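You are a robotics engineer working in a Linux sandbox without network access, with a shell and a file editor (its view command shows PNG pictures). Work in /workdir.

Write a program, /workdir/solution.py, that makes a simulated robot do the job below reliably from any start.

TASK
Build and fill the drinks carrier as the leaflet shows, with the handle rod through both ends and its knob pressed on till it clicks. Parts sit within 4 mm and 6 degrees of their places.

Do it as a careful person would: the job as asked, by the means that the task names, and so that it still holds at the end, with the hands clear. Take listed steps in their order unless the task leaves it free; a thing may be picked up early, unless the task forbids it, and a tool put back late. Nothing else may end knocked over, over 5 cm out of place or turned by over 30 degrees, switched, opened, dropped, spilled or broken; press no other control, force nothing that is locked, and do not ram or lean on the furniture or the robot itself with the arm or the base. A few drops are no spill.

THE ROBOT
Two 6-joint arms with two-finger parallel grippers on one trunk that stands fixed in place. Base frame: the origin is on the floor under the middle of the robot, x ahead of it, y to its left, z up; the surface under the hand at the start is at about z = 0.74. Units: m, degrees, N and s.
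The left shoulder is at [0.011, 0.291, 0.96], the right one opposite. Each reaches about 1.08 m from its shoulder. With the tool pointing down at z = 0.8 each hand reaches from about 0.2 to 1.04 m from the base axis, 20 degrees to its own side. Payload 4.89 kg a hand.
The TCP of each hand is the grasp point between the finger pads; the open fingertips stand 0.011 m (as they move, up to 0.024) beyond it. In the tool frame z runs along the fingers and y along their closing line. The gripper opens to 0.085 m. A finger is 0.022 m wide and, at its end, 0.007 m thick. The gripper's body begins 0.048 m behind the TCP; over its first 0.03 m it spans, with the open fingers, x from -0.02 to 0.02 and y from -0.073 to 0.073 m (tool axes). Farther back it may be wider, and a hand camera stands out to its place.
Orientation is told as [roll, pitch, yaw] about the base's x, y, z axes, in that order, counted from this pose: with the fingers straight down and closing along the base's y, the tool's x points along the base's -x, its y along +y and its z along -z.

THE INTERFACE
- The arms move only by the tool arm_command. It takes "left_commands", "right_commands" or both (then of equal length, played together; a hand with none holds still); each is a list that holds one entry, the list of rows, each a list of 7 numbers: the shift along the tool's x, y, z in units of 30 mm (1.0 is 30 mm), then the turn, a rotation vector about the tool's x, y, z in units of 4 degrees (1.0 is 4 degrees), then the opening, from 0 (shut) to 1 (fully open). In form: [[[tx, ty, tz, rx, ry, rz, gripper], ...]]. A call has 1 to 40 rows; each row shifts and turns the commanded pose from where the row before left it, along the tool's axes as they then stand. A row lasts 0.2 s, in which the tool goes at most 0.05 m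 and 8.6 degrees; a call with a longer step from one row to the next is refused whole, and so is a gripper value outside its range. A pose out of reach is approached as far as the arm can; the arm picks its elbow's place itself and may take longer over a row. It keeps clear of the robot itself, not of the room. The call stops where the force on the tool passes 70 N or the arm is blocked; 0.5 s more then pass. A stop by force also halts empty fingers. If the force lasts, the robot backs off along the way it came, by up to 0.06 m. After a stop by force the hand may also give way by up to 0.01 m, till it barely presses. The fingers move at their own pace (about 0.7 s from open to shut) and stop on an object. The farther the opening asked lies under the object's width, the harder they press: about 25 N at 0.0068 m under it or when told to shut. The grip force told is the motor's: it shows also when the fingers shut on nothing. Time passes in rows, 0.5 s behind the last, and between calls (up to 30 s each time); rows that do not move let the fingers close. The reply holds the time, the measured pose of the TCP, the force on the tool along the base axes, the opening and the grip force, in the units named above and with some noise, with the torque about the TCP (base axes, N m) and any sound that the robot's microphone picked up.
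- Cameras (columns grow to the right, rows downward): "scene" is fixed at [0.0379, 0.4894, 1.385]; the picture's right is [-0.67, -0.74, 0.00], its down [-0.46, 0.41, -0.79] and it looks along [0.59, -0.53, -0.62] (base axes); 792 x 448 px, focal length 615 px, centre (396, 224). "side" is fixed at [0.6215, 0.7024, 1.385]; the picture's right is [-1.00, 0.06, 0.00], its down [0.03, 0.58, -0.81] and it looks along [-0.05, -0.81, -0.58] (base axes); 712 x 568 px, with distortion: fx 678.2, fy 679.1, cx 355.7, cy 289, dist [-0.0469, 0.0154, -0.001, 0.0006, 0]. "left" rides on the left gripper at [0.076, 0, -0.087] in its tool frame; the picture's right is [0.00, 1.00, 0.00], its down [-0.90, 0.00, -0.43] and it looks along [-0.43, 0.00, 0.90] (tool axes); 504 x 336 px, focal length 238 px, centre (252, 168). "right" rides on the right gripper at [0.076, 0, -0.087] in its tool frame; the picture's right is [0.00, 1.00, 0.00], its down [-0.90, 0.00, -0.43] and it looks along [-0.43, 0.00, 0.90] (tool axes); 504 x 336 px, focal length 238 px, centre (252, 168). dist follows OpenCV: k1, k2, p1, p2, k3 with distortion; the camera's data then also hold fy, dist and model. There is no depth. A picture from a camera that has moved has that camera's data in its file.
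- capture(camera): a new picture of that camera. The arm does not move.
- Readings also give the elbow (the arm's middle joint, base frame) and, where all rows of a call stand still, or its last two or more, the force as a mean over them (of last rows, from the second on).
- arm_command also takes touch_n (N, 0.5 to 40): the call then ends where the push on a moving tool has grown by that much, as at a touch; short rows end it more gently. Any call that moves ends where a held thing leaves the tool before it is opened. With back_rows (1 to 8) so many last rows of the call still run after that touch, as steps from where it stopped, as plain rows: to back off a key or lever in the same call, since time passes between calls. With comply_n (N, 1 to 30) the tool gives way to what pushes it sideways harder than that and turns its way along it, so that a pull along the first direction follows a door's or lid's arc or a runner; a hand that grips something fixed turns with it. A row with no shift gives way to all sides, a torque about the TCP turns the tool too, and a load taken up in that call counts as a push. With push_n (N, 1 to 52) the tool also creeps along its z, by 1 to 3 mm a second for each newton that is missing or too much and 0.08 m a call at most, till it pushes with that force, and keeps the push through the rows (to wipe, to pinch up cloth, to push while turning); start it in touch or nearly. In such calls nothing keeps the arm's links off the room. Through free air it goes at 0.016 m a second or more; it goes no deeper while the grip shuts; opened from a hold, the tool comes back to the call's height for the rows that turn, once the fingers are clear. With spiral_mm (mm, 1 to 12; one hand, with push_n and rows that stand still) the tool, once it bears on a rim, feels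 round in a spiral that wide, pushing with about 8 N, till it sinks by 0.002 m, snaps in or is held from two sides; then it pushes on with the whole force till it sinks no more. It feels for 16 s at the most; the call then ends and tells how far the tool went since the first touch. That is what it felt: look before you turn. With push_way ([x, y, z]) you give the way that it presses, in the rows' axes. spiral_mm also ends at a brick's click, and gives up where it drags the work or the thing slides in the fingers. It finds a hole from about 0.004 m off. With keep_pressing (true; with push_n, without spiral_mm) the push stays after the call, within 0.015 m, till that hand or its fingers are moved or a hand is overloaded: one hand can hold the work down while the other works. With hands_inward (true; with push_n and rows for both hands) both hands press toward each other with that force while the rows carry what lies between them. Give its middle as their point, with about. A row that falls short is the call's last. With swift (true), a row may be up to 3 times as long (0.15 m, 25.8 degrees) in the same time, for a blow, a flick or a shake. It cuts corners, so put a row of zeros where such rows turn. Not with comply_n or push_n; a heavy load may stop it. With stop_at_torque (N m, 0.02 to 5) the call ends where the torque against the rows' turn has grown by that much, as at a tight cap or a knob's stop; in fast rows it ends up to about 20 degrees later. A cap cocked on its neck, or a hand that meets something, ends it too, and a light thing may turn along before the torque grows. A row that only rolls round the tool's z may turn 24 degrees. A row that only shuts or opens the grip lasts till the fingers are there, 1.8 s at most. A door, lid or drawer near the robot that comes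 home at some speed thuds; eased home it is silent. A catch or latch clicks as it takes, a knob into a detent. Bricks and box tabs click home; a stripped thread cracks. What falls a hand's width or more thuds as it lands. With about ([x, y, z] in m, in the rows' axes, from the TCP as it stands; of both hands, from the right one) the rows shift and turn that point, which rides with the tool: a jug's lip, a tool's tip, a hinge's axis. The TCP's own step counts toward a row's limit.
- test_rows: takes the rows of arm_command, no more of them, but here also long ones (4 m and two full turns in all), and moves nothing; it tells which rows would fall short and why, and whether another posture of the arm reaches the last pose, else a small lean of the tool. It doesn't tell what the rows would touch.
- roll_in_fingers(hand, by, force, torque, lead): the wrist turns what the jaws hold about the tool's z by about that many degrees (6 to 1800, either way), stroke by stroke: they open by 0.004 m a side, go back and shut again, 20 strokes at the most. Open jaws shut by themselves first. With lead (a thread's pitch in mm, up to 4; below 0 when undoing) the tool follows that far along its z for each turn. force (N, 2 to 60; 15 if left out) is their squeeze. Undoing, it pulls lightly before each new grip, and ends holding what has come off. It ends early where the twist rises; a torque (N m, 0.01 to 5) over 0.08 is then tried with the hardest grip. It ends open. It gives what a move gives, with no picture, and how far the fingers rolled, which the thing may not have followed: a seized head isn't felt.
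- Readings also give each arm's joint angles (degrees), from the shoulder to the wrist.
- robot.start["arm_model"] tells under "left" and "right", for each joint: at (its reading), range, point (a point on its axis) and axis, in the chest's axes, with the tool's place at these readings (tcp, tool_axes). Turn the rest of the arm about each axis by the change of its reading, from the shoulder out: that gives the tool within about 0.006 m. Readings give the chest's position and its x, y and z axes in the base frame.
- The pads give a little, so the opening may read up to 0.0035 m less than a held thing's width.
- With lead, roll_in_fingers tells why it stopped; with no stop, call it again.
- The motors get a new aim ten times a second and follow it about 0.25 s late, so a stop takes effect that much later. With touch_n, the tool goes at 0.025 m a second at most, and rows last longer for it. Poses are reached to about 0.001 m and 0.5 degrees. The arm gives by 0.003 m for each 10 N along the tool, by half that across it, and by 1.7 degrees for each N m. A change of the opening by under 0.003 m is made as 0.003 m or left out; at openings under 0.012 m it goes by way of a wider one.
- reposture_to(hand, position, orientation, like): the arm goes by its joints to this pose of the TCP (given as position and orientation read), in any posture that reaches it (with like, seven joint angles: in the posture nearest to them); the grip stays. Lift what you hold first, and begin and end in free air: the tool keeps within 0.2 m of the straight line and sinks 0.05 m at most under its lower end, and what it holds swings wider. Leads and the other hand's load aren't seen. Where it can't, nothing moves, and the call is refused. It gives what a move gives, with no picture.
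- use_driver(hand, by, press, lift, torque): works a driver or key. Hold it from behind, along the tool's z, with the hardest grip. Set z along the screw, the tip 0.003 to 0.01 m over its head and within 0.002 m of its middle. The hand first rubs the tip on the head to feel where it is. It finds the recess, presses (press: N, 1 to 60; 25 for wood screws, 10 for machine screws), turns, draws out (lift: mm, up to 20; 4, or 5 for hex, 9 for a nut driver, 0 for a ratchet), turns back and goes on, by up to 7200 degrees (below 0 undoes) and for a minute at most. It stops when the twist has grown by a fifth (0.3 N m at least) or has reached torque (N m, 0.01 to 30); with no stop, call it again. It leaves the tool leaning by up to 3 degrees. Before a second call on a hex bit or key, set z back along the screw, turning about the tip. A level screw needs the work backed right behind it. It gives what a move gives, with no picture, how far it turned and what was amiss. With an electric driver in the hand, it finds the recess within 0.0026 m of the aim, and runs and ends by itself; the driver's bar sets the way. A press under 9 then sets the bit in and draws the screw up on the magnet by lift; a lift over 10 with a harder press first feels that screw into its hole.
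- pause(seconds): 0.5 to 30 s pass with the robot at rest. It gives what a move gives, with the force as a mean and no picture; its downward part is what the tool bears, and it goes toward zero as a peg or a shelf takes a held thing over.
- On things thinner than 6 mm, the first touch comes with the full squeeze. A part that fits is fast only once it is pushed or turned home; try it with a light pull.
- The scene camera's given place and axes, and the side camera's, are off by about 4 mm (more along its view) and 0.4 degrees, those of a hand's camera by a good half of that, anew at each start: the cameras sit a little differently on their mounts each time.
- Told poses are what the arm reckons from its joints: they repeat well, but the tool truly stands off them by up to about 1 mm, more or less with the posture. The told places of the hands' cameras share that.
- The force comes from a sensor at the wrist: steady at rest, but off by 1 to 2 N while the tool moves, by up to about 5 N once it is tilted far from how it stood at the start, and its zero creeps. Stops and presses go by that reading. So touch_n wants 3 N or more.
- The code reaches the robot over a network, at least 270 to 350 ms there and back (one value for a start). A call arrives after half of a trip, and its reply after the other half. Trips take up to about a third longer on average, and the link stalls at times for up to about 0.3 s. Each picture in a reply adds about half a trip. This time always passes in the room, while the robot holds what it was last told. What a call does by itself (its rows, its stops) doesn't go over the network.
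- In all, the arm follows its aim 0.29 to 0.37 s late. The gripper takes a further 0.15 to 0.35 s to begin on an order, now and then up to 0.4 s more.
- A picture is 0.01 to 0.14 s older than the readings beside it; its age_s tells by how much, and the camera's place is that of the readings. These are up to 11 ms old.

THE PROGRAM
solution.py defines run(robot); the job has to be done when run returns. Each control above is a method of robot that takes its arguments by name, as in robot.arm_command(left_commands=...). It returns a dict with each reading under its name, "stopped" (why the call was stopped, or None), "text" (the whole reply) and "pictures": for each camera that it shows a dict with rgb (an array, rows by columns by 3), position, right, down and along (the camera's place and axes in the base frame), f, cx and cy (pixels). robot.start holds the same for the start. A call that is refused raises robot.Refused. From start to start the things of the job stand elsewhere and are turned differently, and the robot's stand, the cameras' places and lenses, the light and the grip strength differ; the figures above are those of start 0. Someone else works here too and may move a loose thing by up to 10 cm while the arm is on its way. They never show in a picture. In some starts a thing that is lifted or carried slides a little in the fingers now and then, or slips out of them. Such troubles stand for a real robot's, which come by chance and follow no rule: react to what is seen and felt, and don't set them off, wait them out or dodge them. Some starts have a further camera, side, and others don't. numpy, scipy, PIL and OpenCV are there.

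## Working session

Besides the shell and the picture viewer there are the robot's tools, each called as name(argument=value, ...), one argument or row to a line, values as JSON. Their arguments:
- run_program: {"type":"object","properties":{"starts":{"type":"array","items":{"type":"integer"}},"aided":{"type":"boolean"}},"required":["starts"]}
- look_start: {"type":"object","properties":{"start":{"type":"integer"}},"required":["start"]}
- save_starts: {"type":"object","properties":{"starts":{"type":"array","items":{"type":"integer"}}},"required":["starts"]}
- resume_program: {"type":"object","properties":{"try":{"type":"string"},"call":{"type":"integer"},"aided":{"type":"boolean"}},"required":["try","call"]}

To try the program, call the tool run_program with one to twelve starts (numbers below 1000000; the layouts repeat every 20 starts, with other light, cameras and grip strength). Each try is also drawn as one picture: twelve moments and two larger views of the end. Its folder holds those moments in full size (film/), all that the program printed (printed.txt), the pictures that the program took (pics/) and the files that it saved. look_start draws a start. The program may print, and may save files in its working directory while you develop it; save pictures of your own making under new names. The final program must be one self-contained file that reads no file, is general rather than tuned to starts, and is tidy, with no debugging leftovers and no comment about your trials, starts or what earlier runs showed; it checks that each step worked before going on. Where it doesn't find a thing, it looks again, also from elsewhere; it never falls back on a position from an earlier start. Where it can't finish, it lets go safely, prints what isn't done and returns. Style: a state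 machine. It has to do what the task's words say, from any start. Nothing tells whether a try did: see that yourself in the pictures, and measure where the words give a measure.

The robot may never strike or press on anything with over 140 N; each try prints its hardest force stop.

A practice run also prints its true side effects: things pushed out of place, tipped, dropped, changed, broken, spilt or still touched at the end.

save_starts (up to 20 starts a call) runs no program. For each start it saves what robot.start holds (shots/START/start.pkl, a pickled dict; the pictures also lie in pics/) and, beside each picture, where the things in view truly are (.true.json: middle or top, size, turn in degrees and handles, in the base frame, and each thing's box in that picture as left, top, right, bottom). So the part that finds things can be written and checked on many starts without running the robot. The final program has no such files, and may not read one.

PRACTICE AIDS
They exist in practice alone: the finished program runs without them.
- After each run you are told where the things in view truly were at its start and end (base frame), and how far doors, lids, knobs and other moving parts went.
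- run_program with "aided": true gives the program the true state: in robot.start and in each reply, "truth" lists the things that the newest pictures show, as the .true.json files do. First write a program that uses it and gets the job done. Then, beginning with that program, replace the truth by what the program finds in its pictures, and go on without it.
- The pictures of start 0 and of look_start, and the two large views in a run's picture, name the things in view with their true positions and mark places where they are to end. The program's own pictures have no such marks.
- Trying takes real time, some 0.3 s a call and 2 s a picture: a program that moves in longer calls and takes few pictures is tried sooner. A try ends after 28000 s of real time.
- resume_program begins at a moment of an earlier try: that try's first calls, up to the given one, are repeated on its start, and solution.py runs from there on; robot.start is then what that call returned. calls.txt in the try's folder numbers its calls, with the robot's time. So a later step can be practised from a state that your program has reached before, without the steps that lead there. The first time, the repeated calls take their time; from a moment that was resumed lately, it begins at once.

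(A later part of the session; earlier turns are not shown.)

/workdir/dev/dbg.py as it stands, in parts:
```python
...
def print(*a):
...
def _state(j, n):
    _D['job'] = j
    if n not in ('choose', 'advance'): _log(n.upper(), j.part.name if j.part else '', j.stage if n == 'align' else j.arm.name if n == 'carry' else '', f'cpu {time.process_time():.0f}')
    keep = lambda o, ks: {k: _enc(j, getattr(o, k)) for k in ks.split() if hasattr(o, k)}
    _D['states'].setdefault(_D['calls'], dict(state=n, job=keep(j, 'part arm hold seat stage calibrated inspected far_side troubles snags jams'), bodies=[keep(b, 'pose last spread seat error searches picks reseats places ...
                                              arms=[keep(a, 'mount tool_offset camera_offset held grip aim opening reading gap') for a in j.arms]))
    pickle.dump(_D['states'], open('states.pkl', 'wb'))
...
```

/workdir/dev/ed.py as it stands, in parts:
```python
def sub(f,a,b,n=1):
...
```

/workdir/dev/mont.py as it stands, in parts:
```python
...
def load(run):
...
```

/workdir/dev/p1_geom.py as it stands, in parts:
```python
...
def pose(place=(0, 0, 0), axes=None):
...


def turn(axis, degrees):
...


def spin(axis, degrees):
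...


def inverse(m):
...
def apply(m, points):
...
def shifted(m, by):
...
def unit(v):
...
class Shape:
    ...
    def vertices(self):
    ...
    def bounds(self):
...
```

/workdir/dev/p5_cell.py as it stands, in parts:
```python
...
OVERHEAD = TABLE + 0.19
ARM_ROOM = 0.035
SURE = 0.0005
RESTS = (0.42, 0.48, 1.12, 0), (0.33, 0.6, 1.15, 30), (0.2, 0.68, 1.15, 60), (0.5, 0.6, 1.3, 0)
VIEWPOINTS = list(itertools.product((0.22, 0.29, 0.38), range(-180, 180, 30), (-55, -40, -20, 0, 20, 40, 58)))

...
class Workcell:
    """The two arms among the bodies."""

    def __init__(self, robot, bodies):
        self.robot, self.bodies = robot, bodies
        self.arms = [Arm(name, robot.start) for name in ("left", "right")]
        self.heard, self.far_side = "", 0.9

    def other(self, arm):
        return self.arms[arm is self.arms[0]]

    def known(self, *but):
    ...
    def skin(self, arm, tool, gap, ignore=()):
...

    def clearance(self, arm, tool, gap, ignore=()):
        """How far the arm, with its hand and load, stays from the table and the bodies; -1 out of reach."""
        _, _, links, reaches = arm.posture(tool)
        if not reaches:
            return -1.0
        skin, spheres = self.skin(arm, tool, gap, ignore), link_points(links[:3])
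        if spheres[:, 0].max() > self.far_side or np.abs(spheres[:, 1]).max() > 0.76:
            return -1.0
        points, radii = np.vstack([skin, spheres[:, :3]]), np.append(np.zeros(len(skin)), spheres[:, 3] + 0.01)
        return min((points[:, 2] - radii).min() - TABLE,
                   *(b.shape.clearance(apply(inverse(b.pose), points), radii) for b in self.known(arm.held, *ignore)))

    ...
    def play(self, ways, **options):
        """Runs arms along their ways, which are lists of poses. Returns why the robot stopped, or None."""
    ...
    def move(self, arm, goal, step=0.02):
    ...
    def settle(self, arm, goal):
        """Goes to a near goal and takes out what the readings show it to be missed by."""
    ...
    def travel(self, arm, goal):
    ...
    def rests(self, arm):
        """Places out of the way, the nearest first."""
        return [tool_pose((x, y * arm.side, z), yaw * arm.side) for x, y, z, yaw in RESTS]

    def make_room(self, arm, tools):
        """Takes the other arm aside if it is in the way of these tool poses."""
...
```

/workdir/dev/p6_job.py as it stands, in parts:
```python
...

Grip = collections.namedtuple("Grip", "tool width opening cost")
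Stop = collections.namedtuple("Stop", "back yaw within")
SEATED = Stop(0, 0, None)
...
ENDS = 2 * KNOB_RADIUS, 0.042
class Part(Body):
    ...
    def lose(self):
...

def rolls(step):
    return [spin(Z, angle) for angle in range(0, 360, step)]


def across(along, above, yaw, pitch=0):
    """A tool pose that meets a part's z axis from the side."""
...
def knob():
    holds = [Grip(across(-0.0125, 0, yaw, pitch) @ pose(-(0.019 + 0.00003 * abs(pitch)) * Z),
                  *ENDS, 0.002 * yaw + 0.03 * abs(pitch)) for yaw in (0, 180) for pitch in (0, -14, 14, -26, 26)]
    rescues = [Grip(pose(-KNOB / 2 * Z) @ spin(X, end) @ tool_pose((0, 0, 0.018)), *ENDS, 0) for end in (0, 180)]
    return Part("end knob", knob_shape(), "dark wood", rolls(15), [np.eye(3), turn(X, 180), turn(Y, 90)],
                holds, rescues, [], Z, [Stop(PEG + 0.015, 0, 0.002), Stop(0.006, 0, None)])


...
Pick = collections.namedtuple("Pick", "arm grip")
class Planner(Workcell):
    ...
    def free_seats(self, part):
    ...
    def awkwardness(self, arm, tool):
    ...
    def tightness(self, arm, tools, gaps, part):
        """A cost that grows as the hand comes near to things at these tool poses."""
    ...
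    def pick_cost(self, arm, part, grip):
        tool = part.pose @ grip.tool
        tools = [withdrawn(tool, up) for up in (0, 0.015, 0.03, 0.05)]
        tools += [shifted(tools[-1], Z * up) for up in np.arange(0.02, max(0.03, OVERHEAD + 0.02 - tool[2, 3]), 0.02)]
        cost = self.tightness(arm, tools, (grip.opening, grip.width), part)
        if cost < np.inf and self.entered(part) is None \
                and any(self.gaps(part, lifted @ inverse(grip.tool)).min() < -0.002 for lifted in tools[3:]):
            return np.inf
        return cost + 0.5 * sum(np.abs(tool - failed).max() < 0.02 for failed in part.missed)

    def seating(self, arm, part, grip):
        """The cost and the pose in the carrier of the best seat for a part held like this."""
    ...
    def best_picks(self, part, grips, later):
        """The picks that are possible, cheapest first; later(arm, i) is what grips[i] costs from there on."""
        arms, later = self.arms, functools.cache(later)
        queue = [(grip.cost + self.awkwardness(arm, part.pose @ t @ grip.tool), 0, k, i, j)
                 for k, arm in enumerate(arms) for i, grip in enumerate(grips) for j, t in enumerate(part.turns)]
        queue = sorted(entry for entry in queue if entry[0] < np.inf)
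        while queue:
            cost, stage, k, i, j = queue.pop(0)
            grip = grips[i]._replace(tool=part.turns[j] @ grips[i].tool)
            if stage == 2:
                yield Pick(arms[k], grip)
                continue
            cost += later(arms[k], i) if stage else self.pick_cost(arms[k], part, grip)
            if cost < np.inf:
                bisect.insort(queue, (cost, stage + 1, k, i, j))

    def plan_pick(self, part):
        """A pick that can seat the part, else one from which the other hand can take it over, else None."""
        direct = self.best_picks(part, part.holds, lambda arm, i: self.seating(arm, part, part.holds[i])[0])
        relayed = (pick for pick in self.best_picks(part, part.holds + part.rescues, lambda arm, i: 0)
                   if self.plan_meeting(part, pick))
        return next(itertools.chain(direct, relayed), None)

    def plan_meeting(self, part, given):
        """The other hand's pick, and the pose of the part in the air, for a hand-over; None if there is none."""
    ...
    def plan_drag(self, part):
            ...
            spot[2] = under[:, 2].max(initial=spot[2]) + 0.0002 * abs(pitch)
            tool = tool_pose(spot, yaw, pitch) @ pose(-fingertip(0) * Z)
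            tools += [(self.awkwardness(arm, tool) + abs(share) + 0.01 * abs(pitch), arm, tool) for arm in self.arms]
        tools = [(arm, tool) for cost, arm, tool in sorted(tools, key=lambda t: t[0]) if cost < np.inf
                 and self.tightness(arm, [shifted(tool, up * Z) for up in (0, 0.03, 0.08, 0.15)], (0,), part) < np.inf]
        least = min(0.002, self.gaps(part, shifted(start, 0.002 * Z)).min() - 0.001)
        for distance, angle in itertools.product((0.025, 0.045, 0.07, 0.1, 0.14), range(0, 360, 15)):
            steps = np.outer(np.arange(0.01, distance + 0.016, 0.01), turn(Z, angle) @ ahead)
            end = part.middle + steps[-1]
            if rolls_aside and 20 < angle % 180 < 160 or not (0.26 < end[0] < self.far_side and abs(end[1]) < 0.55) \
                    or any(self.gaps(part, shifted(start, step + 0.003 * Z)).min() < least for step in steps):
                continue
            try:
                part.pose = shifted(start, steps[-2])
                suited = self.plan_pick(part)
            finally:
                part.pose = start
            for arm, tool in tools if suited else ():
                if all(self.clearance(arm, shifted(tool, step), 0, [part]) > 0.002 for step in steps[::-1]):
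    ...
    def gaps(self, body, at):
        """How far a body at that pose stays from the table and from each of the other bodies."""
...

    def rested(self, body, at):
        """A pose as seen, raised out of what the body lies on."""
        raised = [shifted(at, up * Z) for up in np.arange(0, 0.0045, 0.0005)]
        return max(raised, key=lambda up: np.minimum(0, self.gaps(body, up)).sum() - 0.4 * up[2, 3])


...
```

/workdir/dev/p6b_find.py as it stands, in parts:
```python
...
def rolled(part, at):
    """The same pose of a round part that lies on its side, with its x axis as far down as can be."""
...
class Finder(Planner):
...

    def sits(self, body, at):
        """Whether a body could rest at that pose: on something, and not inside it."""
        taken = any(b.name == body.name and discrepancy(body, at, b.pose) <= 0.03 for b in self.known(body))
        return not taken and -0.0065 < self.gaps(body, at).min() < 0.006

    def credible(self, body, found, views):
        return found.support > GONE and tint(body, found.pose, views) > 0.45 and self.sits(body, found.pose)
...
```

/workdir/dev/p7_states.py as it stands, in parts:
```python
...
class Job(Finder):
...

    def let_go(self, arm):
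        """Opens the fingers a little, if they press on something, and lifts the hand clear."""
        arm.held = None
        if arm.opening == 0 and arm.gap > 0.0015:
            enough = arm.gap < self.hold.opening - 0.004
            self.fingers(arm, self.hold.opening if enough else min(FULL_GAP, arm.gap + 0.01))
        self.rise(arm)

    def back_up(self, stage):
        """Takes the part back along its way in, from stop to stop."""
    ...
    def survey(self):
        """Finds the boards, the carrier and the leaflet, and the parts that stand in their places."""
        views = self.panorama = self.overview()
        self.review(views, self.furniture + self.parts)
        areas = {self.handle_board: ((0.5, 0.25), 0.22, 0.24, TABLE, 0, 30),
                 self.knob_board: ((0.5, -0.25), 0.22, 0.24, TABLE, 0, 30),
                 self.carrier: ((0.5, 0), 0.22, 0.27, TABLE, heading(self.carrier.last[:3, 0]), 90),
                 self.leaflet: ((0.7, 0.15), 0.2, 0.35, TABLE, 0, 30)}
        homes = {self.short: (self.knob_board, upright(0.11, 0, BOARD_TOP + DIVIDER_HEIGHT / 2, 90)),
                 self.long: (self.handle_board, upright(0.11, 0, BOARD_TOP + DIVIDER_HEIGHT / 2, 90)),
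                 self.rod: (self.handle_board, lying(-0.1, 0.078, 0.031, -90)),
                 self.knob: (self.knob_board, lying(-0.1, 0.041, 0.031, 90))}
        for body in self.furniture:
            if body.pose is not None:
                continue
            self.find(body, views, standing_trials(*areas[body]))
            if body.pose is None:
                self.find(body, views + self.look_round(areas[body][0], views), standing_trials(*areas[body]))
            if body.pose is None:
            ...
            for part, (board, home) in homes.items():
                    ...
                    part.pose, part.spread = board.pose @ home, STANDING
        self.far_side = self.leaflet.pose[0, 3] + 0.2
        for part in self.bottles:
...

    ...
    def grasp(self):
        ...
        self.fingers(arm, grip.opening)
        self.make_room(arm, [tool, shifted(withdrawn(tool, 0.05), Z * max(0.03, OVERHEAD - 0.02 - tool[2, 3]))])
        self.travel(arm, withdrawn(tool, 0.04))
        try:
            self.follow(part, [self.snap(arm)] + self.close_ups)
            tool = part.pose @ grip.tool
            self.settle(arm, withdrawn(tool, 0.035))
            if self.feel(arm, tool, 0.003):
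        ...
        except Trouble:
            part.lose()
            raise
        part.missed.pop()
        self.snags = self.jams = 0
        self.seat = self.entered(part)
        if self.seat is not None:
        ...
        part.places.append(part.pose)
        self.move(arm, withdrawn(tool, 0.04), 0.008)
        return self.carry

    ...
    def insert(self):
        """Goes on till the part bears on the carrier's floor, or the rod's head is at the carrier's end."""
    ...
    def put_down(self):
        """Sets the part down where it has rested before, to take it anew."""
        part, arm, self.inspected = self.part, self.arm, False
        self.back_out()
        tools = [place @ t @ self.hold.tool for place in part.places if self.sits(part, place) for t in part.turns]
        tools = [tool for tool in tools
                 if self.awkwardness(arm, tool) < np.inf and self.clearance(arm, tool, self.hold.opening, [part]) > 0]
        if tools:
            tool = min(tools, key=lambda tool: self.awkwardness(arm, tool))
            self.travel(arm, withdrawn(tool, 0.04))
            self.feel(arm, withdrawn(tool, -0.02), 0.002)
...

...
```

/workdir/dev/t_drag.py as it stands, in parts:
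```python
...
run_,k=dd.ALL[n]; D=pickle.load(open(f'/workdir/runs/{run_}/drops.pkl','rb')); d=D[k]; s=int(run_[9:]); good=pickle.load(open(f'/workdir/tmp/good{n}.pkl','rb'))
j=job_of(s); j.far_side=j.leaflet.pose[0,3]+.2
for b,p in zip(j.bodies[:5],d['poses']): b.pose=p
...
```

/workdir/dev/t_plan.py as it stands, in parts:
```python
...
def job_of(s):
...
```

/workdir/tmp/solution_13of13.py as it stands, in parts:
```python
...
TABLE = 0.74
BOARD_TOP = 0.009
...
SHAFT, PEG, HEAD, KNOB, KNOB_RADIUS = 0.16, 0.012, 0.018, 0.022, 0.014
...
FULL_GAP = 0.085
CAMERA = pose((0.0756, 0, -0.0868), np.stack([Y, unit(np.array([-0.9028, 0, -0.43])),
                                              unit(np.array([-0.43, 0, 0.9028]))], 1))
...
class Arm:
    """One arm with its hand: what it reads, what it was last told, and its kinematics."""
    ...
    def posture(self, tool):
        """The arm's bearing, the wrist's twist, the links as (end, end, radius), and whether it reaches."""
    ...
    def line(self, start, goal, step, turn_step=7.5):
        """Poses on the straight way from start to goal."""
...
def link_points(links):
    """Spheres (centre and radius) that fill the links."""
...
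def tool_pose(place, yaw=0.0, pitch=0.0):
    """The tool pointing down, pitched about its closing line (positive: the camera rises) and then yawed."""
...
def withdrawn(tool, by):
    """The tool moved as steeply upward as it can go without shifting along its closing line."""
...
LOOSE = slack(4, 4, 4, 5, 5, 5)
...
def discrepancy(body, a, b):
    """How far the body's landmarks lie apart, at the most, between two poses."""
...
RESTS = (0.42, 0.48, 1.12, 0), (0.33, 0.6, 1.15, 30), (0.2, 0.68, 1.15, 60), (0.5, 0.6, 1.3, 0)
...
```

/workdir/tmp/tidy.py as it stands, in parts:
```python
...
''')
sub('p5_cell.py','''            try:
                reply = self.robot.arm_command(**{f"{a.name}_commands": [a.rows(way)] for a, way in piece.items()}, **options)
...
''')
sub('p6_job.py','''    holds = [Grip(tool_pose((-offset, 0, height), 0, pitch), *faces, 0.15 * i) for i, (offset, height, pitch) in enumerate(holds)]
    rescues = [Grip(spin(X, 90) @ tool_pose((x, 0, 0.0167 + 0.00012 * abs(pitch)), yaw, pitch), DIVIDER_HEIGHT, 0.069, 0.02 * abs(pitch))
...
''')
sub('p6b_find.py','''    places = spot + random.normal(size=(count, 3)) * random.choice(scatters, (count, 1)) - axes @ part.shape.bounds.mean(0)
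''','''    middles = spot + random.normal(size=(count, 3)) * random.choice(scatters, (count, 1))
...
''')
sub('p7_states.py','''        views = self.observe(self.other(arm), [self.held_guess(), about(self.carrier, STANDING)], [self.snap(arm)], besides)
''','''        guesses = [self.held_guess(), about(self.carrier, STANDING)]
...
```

View /workdir/tmp/a.jpg

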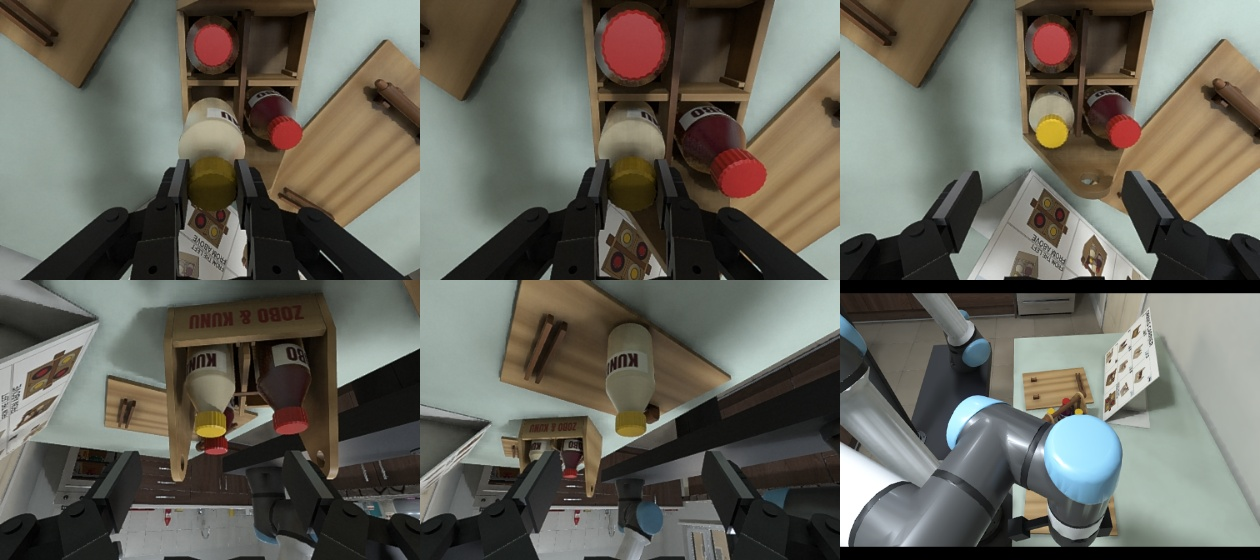

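```bash
cd /workdir/runs/022_start127; awk '$2>686 && $2<762 && $4=="capture" {printf "%s(%s) ",$1,$2}' calls.txt; python - <<'E'
import cv2,glob,numpy as np,json
cs=[int(l.split()[0]) for l in open('calls.txt') if 686<float(l.split()[1])<762 and 'capture' in l]
fs=[f for c in cs for f in glob.glob(f'pics/{c:03d}_right.png')][:6]
for f in fs: p=json.load(open(f.replace('png','json'))); print(f,p['position'],p['along'])
ims=[cv2.resize(cv2.imread(f),(420,280)) for f in fs]
while len(ims)<6: ims.append(ims[0]*0)
cv2.imwrite('/workdir/tmp/a.jpg',np.vstack([np.hstack(ims[:3]),np.hstack(ims[3:6])]))
E
```

```text
305(689.8) 307(692.8) 309(695.8) 312(706.5) 315(715.1) 318(720.5) 321(741.2) 325(748.3) 327(754.0) 329(757.0) 331(759.7) pics/327_right.png [0.4705, -0.0193, 1.0374] [0.347, 0.2504, -0.9038]
```

View /workdir/tmp/a.jpg

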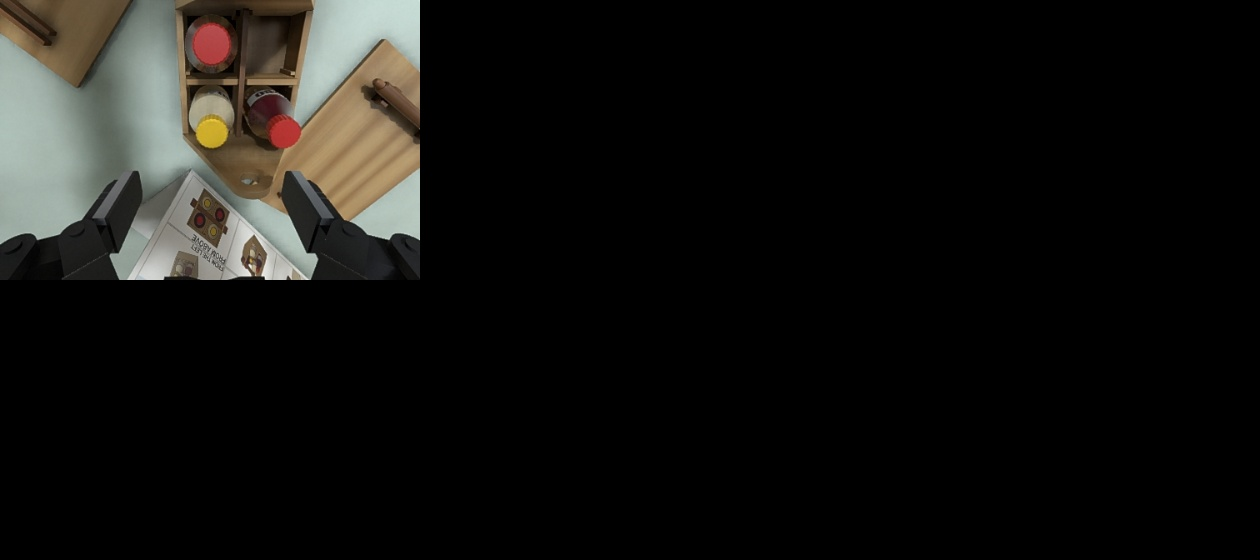

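```bash
cd /workdir/runs/022_start127; python - <<'E'
import cv2,pickle,numpy as np
ims=[]
for k in range(65,78):
    v=pickle.load(open(f'v{k:03d}.pkl','rb'))
    if v['arm']=='right' and len(ims)<6:
        print(k,np.round(v['told'][:3,3],2),np.round(v['told'][:3,2],2)); ims.append(cv2.resize(cv2.imdecode(v['rgb'],1)[...,::-1],(420,280)))
while len(ims)<6: ims.append(ims[0]*0)
cv2.imwrite('/workdir/tmp/a.jpg',np.vstack([np.hstack(ims[:3]),np.hstack(ims[3:6])]))
E
```

```text
66 [ 0.49 -0.22  1.31] [ 0.01 -0.   -1.  ]
68 [ 0.37 -0.2   1.28] [ 0.51 -0.   -0.86]
69 [ 0.43 -0.32  1.09] [-0.01 -0.   -1.  ]
70 [ 0.56 -0.32  1.09] [ 0.  0. -1.]
71 [ 0.5  -0.26  1.09] [-0.    0.01 -1.  ]
73 [ 0.49 -0.22  1.31] [ 0.01  0.   -1.  ]
```

View /workdir/tmp/a.jpg

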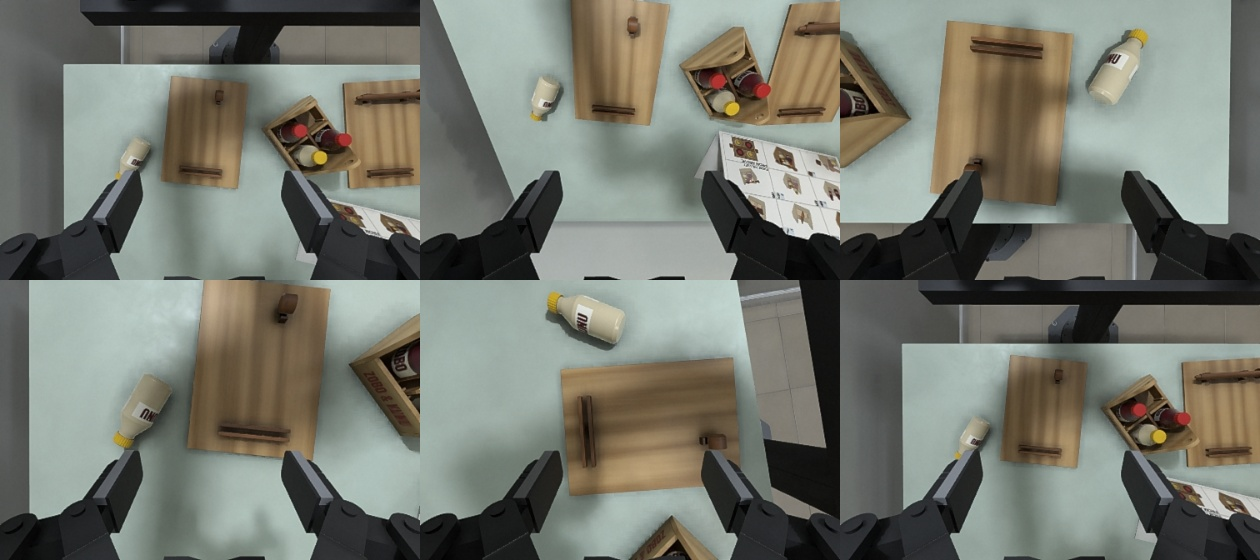

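```bash
cd /workdir/dev; cat > t_walls.py <<'E'
from base import *
import glob,re
runs={}
for d in sorted(glob.glob('/workdir/runs/0[012]*_start*')):
    s=int(d.split('start')[1])%20
    got={}
    for f in sorted(glob.glob(d+'/pics/00*.json')):
        p=json.load(open(f))
        if 'position' in p and p['along'][2]<-.98 and abs(abs(p['position'][1])-.22)<.03 and p['position'][2]>1.28: got[np.sign(p['position'][1])]=f
    if len(got)==2: runs[s]=got
print(sorted(runs))
rows=[]
for s in sorted(runs):
    row=[]
    for side in (-1,1):
        f=runs[s][side]; p=json.load(open(f)); C=pose(p['position'],np.stack([p['right'],p['down'],p['along']],1))
        xs,ys=np.mgrid[-.3:.0:.008,.5:1.4:.002]
        P=np.stack([xs.ravel(),side*ys.ravel(),0*xs.ravel()],1); q=apply(inverse(C),P); m=(q[:,:2]/q[:,2:]*p['f']+[251.5,167.5]).reshape(*xs.shape,2).astype(np.float32)
        im=cv2.remap(cv2.imread(f.replace('json','png')),m,None,cv2.INTER_CUBIC); im=(255*(im/255.)**.6).astype(np.uint8)
        for k in range(0,450,50): cv2.line(im,(k,0),(k,5),(0,0,255))
        cv2.putText(im,f'{s}{"RL"[side>0]}',(400,25),0,.5,(0,255,255)); row.append(im)
    rows.append(np.hstack(row))
cv2.imwrite('/workdir/tmp/a.jpg',np.vstack(rows))
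E
python t_walls.py
```

```text
[0, 1, 2, 3, 4, 5, 6, 7, 8, 9, 10, 11, 12, 13, 14, 15, 16, 17, 18, 19]
```

View /workdir/tmp/a.jpg

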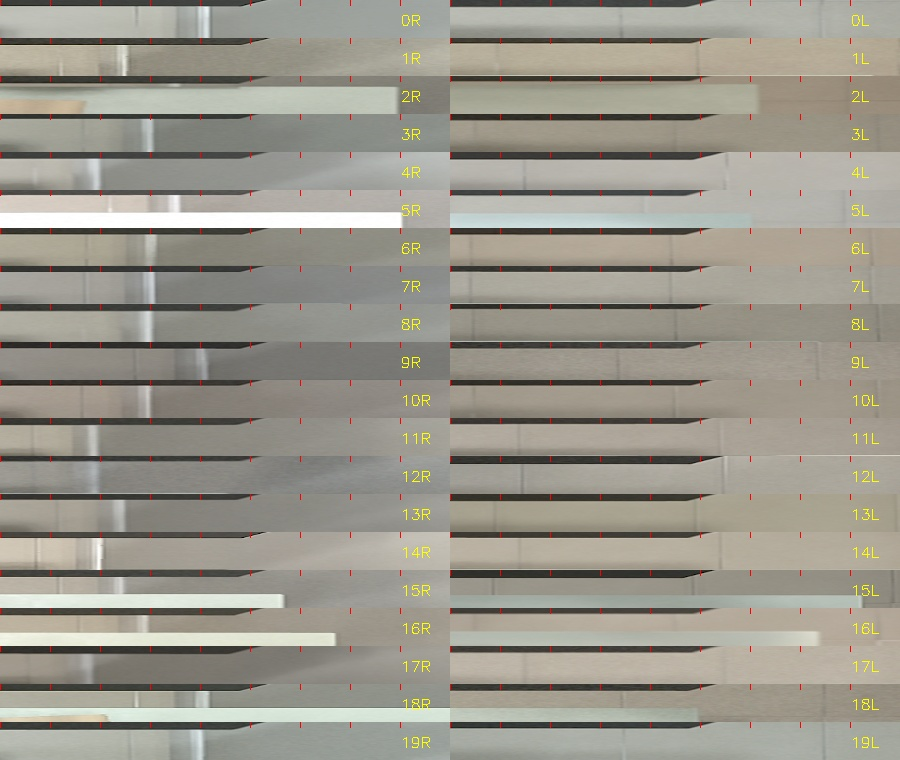

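```bash
cd /workdir/runs; grep -l "hardest press\|leant" */log.txt; grep -h -o "the [a-z]* [a-z ]* leant[^|]*" */log.txt | sort | uniq -c; cd ../dev; cat > t_wall2.py <<'E'
from base import *
import glob
for d in sorted(glob.glob('/workdir/runs/02[01]_start*'),key=lambda d:int(d.split('start')[1])%20):
    s=int(d.split('start')[1])%20; st=pickle.load(open(f'/workdir/shots/{s}/start.pkl','rb')); arm=Arm('right',st); worst=[]
    for f in sorted(glob.glob(d+'/pics/*right.json')):
        p=json.load(open(f)); C=pose(p['position'],Rotation.from_matrix(np.stack([p['right'],p['down'],p['along']],1)).as_matrix()); T=C@inverse(CAMERA)
        sp=link_points(arm.posture(T)[2]); worst.append((sp[:,1]-sp[:,3]).min())
    print(s,np.round(np.sort(worst)[:3],3),'start',round(worst[0],3))
for x,y,z,yaw in RESTS:
    sp=link_points(arm.posture(tool_pose((x,-y,z),-yaw))[2]); print((sp[:,1]-sp[:,3]).min())
for s in range(20):
    from t_plan import job_of
    j=job_of(s); print(s,np.round([j.knob_board.pose[1,3],j.handle_board.pose[1,3],j.leaflet.pose[1,3],j.leaflet.pose[0,3]],2),end='; ')
E
python t_wall2.py
```

```text
022_start127/log.txt
      1 the right forearm leant on something, up to 84 N 
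0 [-0.752 -0.672 -0.614] start -0.496
1 [-0.566 -0.52  -0.52 ] start -0.467
2 [-0.641 -0.641 -0.641] start -0.527
3 [-0.576 -0.575 -0.541] start -0.478
4 [-0.601 -0.588 -0.524] start -0.467
5 [-0.666 -0.666 -0.664] start -0.576
6 [-0.604 -0.587 -0.587] start -0.488
8 [-0.654 -0.55  -0.55 ] start -0.469
13 [-0.601 -0.533 -0.493] start -0.467
14 [-0.601 -0.6   -0.582] start -0.458
16 [-0.573 -0.573 -0.548] start -0.476
17 [-0.6   -0.597 -0.5  ] start -0.448
19 [-0.67  -0.67  -0.611] start -0.53
-0.6008803760244008
-0.642
-0.7220000000000001
-0.6984268174109972
0 [-0.34  0.16  0.07  0.82]; 1 [-0.21  0.31  0.31  0.68]; 2 [-0.29  0.22  0.17  0.59]; 3 [-0.24  0.28  0.28  0.74]; 4 [-0.14  0.36  0.29  0.75]; 5 [-0.3   0.23  0.15  0.65]; 6 [-0.26  0.27  0.17  0.72]; 7 [-0.24  0.28  0.27  0.69]; 8 [-0.25  0.26  0.21  0.7 ]; 9 [-0.34  0.16  0.13  0.75]; 10 [-0.24  0.26  0.15  0.77]; 11 [-0.14  0.36  0.29  0.7 ]; 12 [-0.15  0.36  0.32  0.67]; 13 [-0.19  0.3   0.26  0.79]; 14 [-0.14  0.36  0.3   0.67]; 15 [-0.21  0.31  0.26  0.68]; 16 [-0.27  0.28  0.23  0.69]; 17 [-0.16  0.36  0.33  0.75]; 18 [-0.34  0.17  0.12  0.7 ]; 19 [-0.34  0.16  0.18  0.77]; 
```

```bash
cd /workdir/dev; cat > t_walls.py <<'E'
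from t_plan import *
import glob,re
runs={}
for d in sorted(glob.glob('/workdir/runs/0[012]*_start*')):
    s=int(d.split('start')[1])%20; got={}
    for f in sorted(glob.glob(d+'/pics/0[01]*right.json'))[:3]:
        p=json.load(open(f))
        if abs(abs(p['position'][1])-.21)<.03 and p['position'][2]>1.26: got[p['along'][2]<-.98]=f
    if len(got)==2: runs[s]=got
rows=[]
for s in sorted(runs):
    j=job_of(s); site=(j.knob_board.pose+j.handle_board.pose)[:2,3]/2; row=[]
    for down,(xs,ys) in ((True,np.mgrid[-.4:-.33:.002,-.3:0:.002][::-1]),(False,np.mgrid[-.2:-.13:.002,.4:.8:.002][::-1]),(True,np.mgrid[-.05:.02:.002,-.5:-.8:-.002])):
        f=runs[s][down]; p=json.load(open(f)); C=pose(p['position'],np.stack([p['right'],p['down'],p['along']],1))
        P=np.stack([xs.ravel()+site[0],ys.ravel()+site[1],0*xs.ravel()+TABLE],1); q=apply(inverse(C),P); m=(q[:,:2]/q[:,2:]*p['f']+[251.5,167.5]).reshape(*xs.shape,2).astype(np.float32)
        im=cv2.remap(cv2.imread(f.replace('json','png')),m,None,cv2.INTER_CUBIC)[:30]
        for k in range(0,450,50): cv2.line(im,(k,0),(k,5),(0,0,255))
        im[:,-3:]=0; row.append(im)
    row=np.hstack(row); cv2.putText(row,f'{s}',(4,22),0,.45,(0,255,255)); rows.append(row)
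cv2.imwrite('/workdir/tmp/a.jpg',np.vstack(rows))
E
python t_walls.py
```

```text
(no output)
```

View /workdir/tmp/a.jpg

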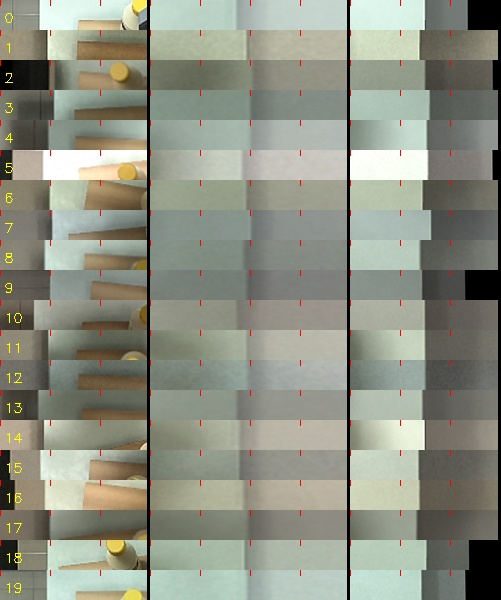

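```bash
cd /workdir/dev; cp p*.py ../tmp/pre_tidy/; cat > ../tmp/e.py <<'E'
import sys; sys.path.insert(0,'/workdir/dev')
from ed import sub
sub('p5_cell.py','''SURE = 0.0005
''','''SURE = 0.0005
ROOM = np.array([[-1.2, -0.735], [0.53, 0.92]])
''')
sub('p5_cell.py','''    """The two arms among the bodies."""
''','''    """The two arms among the bodies. The site is the point between the boards; the arms keep to the ROOM round it."""
''')
sub('p5_cell.py','self.heard, self.far_side = "", 0.9','self.heard, self.site = "", np.array([0.45, 0.08])')
sub('p5_cell.py','''    def clearance(self, arm, tool, gap, ignore=()):
        """How far the arm, with its hand and load, stays from the table and the bodies; -1 out of reach."""
''','''    def leeway(self, links, skin):
        """How far the links and the hand's skin stay inside the room."""
        ends = [end[:2] + k * radius for *both, radius in links for end in both for k in (-1, 1)]
        points = np.vstack([skin[:, :2], ends]) - self.site
        return min((points - ROOM[0]).min(), (ROOM[1] - points).min())

    def clearance(self, arm, tool, gap, ignore=()):
        """How far the arm, with its hand and load, stays from the table, the walls and the bodies; -1 out of reach."""
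''')
sub('p5_cell.py','''        if spheres[:, 0].max() > self.far_side or np.abs(spheres[:, 1]).max() > 0.76:
            return -1.0
''','')
sub('p5_cell.py','''        return min((points[:, 2] - radii).min() - TABLE,
''','''        return min((points[:, 2] - radii).min() - TABLE, self.leeway(links, skin),
''')
sub('p5_cell.py','''        return [tool_pose((x, y * arm.side, z), yaw * arm.side) for x, y, z, yaw in RESTS]
''','''        tools = [tool_pose((x, self.site[1] + y * arm.side, z), yaw * arm.side) for x, y, z, yaw in RESTS]
        return [tool for tool in tools if self.leeway(arm.posture(tool)[2], self.skin(arm, tool, FULL_GAP)) > 0.02]
''')
sub('p7_states.py','self.far_side = self.leaflet.pose[0, 3] + 0.2','self.site = (self.handle_board.pose + self.knob_board.pose)[:2, 3] / 2')
sub('p6_job.py','''            end = part.middle + steps[-1]
            if rolls_aside and 20 < angle % 180 < 160 or not (0.26 < end[0] < self.far_side and abs(end[1]) < 0.55) \\
''','''            x, y = (part.middle + steps[-1])[:2] - self.site
            if rolls_aside and 20 < angle % 180 < 160 or not (-0.15 < x < 0.45 and abs(y) < 0.55) \\
''')
sub('fake.py','j.far_side=j.leaflet.pose[0,3]+.2','j.site=(j.knob_board.pose+j.handle_board.pose)[:2,3]/2')
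sub('dbg.py','inspected far_side','inspected site')

# picks
sub('p6_job.py','''Grip = collections.namedtuple("Grip", "tool width opening cost")
''','''Grip = collections.namedtuple("Grip", "tool width opening cost slanted", defaults=[False])
''')
sub('p6_job.py','''def rolls(step):
''','''def backed(tool, grip, by):
    """The tool on its way to or from a grip: along the fingers if the grip is slanted, else steeply upward."""
    return tool @ pose(-by * Z) if grip.slanted else withdrawn(tool, by)


def rolls(step):
''')
sub('p6_job.py','''        tools = [withdrawn(tool, up) for up in (0, 0.015, 0.03, 0.05)]
        tools += [shifted(tools[-1], Z * up) for up in np.arange(0.02, max(0.03, OVERHEAD + 0.02 - tool[2, 3]), 0.02)]
''','''        tools = [backed(tool, grip, by) for by in (0, 0.015, 0.028, 0.04)]
        tools += [shifted(tools[-1], Z * up) for up in np.arange(0.015, max(0.04, OVERHEAD + 0.03 - tool[2, 3]), 0.02)]
''')
sub('p6_job.py','''        queue = [(grip.cost + self.awkwardness(arm, part.pose @ t @ grip.tool), 0, k, i, j)
                 for k, arm in enumerate(arms) for i, grip in enumerate(grips) for j, t in enumerate(part.turns)]
        queue = sorted(entry for entry in queue if entry[0] < np.inf)
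        while queue:
            cost, stage, k, i, j = queue.pop(0)
            grip = grips[i]._replace(tool=part.turns[j] @ grips[i].tool)
''','''        queue = []
        for (k, arm), (i, grip), (j, t) in itertools.product(*map(enumerate, (arms, grips, part.turns))):
            tool = part.pose @ t @ grip.tool
            if (cost := grip.cost + self.awkwardness(arm, tool)) < np.inf:
                leans = tool[2, 2] > -0.97 and abs(tool[2, 1]) < 0.1
                queue += [(cost + 2 * slanted, 0, k, i, j, slanted) for slanted in {False, bool(leans)}]
        queue.sort()
        while queue:
            cost, stage, k, i, j, slanted = queue.pop(0)
            grip = grips[i]._replace(tool=part.turns[j] @ grips[i].tool, slanted=slanted)
''')
sub('p6_job.py','bisect.insort(queue, (cost, stage + 1, k, i, j))','bisect.insort(queue, (cost, stage + 1, k, i, j, slanted))')
sub('p6_job.py','''        """A pick that can seat the part, else one from which the other hand can take it over, else None."""
        direct = self.best_picks(part, part.holds, lambda arm, i: self.seating(arm, part, part.holds[i])[0])
        relayed = (pick for pick in self.best_picks(part, part.holds + part.rescues, lambda arm, i: 0)
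                   if self.plan_meeting(part, pick))
        return next(itertools.chain(direct, relayed), None)
''','''        """A pick that can seat the part, else one for a hand-over, else one that can put it back home, else None."""
        direct = self.best_picks(part, part.holds, lambda arm, i: self.seating(arm, part, part.holds[i])[0])
        some, again = itertools.tee(self.best_picks(part, part.holds + part.rescues, lambda arm, i: 0))
        relayed = (pick for pick in some if self.plan_meeting(part, pick))
        returned = (pick for pick in again if self.way_home(part, pick) is not None)
        return next(itertools.chain(direct, relayed, returned), None)

    def way_home(self, part, pick):
        """The tool pose that sets a part, held like this, where it was first taken from; None if there is none."""
        arm, grip = pick
        tools = [home @ t @ grip.tool for home in part.places[:1] if self.sits(part, home) for t in part.turns]
        tools = [tool for tool in tools if self.awkwardness(arm, tool) < np.inf
                 and self.tightness(arm, [tool, withdrawn(tool, 0.04)], (grip.opening,), part) < np.inf]
        return min(tools, key=lambda tool: self.awkwardness(arm, tool), default=None)
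''')
sits='''    def sits(self, body, at):
        """Whether a body could rest at that pose: on something, and not inside it."""
        taken = any(b.name == body.name and discrepancy(body, at, b.pose) <= 0.03 for b in self.known(body))
        return not taken and -0.0065 < self.gaps(body, at).min() < 0.006

'''
sub('p6b_find.py',sits,'')
sub('p6_job.py','    def rested(self, body, at):\n',sits+'    def rested(self, body, at):\n')
sub('p6_job.py','''    rescues = [Grip(pose(-KNOB / 2 * Z) @ spin(X, end) @ tool_pose((0, 0, 0.018)), *ENDS, 0) for end in (0, 180)]
''','''    middle = pose(-KNOB / 2 * Z)
    rescues = [Grip(middle @ spin(X, end) @ tool_pose((0, 0, 0), 0, pitch) @ pose(-(0.018 + 0.00006 * abs(pitch)) * Z),
                    *ENDS, 0.01 * abs(pitch)) for end in (0, 180) for pitch in (0, -20, 20, -35, 35)]
    rescues += [Grip(middle @ across(0, 0.019, yaw), KNOB, 0.036, 0) for yaw in (-90, 90)]
''')
sub('p7_states.py','''        self.make_room(arm, [tool, shifted(withdrawn(tool, 0.05), Z * max(0.03, OVERHEAD - 0.02 - tool[2, 3]))])
        self.travel(arm, withdrawn(tool, 0.04))
''','''        self.make_room(arm, [tool, shifted(backed(tool, grip, 0.05), Z * max(0.03, OVERHEAD - 0.02 - tool[2, 3]))])
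        self.travel(arm, backed(tool, grip, 0.04))
''')
sub('p7_states.py','self.settle(arm, withdrawn(tool, 0.035))','self.settle(arm, backed(tool, grip, 0.035))')
sub('p7_states.py','''            part.lose()
            raise
''','''            part.lose()
            if grip.slanted:
                self.let_go(arm, backed(tool, grip, 0.04))
            raise
''')
sub('p7_states.py','self.move(arm, withdrawn(tool, 0.04), 0.008)','self.move(arm, backed(tool, grip, 0.04), 0.008)')
sub('p7_states.py','''    def let_go(self, arm):
''','''    def let_go(self, arm, by_way_of=None):
''')
sub('p7_states.py','''min(FULL_GAP, arm.gap + 0.01))
''','''min(FULL_GAP, arm.gap + 0.01))
        if by_way_of is not None:
            self.move(arm, by_way_of, 0.012)
''')
sub('p7_states.py','''        """Sets the part down where it has rested before, to take it anew."""''','''        """Sets the part down where it was first taken from, to take it anew."""''')
sub('p7_states.py','''        tools = [place @ t @ self.hold.tool for place in part.places if self.sits(part, place) for t in part.turns]
        tools = [tool for tool in tools
                 if self.awkwardness(arm, tool) < np.inf and self.clearance(arm, tool, self.hold.opening, [part]) > 0]
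        if tools:
            tool = min(tools, key=lambda tool: self.awkwardness(arm, tool))
''','''        tool = self.way_home(part, Pick(arm, self.hold))
        if tool is not None:
''')
E
python ../tmp/e.py; grep -n far_side *.py | grep -v "^old_p6" | cut -c1-120; cat > t_cover.py <<'E'
# random resting poses, many of them against an obstacle: which kind of plan exists?
from fake import *
def scene(seed):
    rng=np.random.default_rng(seed); s=int(rng.integers(20)); which=[0,1,2,5,6,7,7,7][seed%8]
    def prepare(j):
        part=j.parts[which]; home=part.pose; part.places=[home]
        for q in j.parts[:which]:
            q.seat=j.free_seats(q)[0] if q is not j.rod else j.seating(j.arms[0],q,q.holds[0])[1]
            if q.seat is None: q.seat=q.seats[0]
            q.pose=j.carrier.pose@q.seat
        while True:
            axes=turn(Z,rng.uniform(0,360))@part.rests[rng.integers(1 if which<6 else 0,len(part.rests))]
            mid=part.middle+rng.uniform(0,.7)*(j.carrier.middle-part.middle)+rng.normal(0,.06,3)
            for z in (TABLE,TABLE+BOARD_TOP):
                at=pose(mid-axes@part.shape.bounds.mean(0),axes); at[2,3]=z-(part.shape.vertices@axes[2]).min()
                if j.gaps(part,shifted(at,.0005*Z)).min()>0: break
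            else: continue
            if z>TABLE and min(b.shape.clearance(apply(inverse(b.pose),[[*mid[:2],z-.002]])) for b in (j.knob_board,j.handle_board))>0: continue
            if mid[0]<j.site[0]-.18: continue
            if z==TABLE and rng.random()<.6:
                d=unit((j.carrier.middle-mid)*[1,1,0]+rng.normal(0,.03,3)*[1,1,0])*.002
                for _ in range(40):
                    if j.gaps(part,shifted(at,d+.0005*Z)).min()<=0: break
                    at=shifted(at,d)
            break
        part.pose=rolled(part,at); part.spread=LOOSE; j.inspected=True
        j.note=f"{part.name} L{s} up{at[2,2]:.0f} rel{np.round(apply(inverse(j.carrier.pose),part.middle),3)} gap{1000*j.gaps(part,at)[2]:.0f}"
        p=j.plan_pick(part); j.note+=' slanted' if p and p.grip.slanted else ''
    return s,prepare
if __name__=='__main__':
    for seed in ([int(x) for x in sys.argv[2:]] or [k for k in range(96) if k//8%2==int(sys.argv[1])]):
        s,prepare=scene(seed); j,txt=play(s,prepare,'choose',True); print(seed,j.note,txt.split(' rows')[0],txt.split()[-1],flush=True)
E
sed -i 's/j.far_side=[^;]*;//' t_survey.py t_drag.py t_route.py 2>/dev/null; python t_cover.py 0 5 6 7 13 2>&1 | cut -c1-200
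```

```text
t_drag.py:5:j=job_of(s); j.far_side=j.leaflet.pose[0,3]+.2
5 end knob L13 up1 rel[-0.204  0.036  0.02 ] gap60  end :r>l 15
6 end knob L8 up-1 rel[-0.115 -0.115  0.011] gap31  end :r>l 13
7 end knob L18 up-1 rel[ 0.006 -0.087  0.011] gap1  DRAG ('right', array([-0.035,  0.02 ,  0.   ])) end :r>l 80
13 end knob L17 up1 rel[-0.037 -0.18   0.02 ] gap60  end :r>l 18
```

```bash
cd /workdir/dev; ls; cat build.sh; cat par.sh; cat f20.sh; cat inject.sh; wc -l p*.py
```

```text
base.py
build.sh
cal.py
cal_carrier.py
cal_lathe.py
cal_parts.py
cal_parts2.py
dbg.py
dd.py
drops.py
ed.py
ends.py
ev.sh
f20.sh
fake.py
inject.sh
leaf.py
lib0.py
mont.py
off.py
old_p6.py
p1_geom.py
p2_models.py
p3_vision.py
p4_arm.py
p5_cell.py
p6_job.py
p6b_find.py
p7_states.py
par.sh
resume.py
show.py
stats.py
t.py
t_bot.py
t_bot2.py
t_cal.py
t_case.py
t_cover.py
t_drag.py
t_drop.py
t_faces.py
t_flip.py
t_flip2.py
t_moved.py
t_plan.py
t_rescue.py
t_route.py
t_survey.py
t_wall2.py
t_walls.py
t_x.py
tmpmod.py
v2
#!/bin/bash
cd /workdir/dev
cat p1_geom.py p2_models.py p4_arm.py p3_vision.py p5_cell.py p6_job.py p6b_find.py p7_states.py > ../solution.py
[ "$1" = clean ] || cat dbg.py >> ../solution.py
cd ..; python -c "import solution"; rm -rf __pycache__
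#!/bin/bash
export OMP_NUM_THREADS=1 OPENBLAS_NUM_THREADS=1
(python $1 0 > ../tmp/f1.txt 2>&1 &  python $1 1 > ../tmp/f2.txt 2>&1; wait); cat ../tmp/f1.txt ../tmp/f2.txt | sort -s -n -k1,1 | cut -c1-${2:-220}
#!/bin/bash
export OMP_NUM_THREADS=1 OPENBLAS_NUM_THREADS=1
(python ${1:-fake.py} 0 1 2 3 4 5 6 7 8 9 > ../tmp/f1.txt 2>&1 &  python ${1:-fake.py} 10 11 12 13 14 15 16 17 18 19 > ../tmp/f2.txt 2>&1; wait); cat ../tmp/f1.txt ../tmp/f2.txt | uniq | cut -c1-220
#!/bin/bash
# inject.sh "dict(divider=1,bottle=.5,rod=1,knob=1)"
cd /workdir/dev; ./build.sh; rm -f ../log.txt; sed -i "s/^_INJECT = None/_INJECT = $1; MOST_TROUBLES = 60/" ../solution.py
   239 p1_geom.py
   152 p2_models.py
   368 p3_vision.py
   114 p4_arm.py
   259 p5_cell.py
   320 p6_job.py
   150 p6b_find.py
   463 p7_states.py
  2065 total
```

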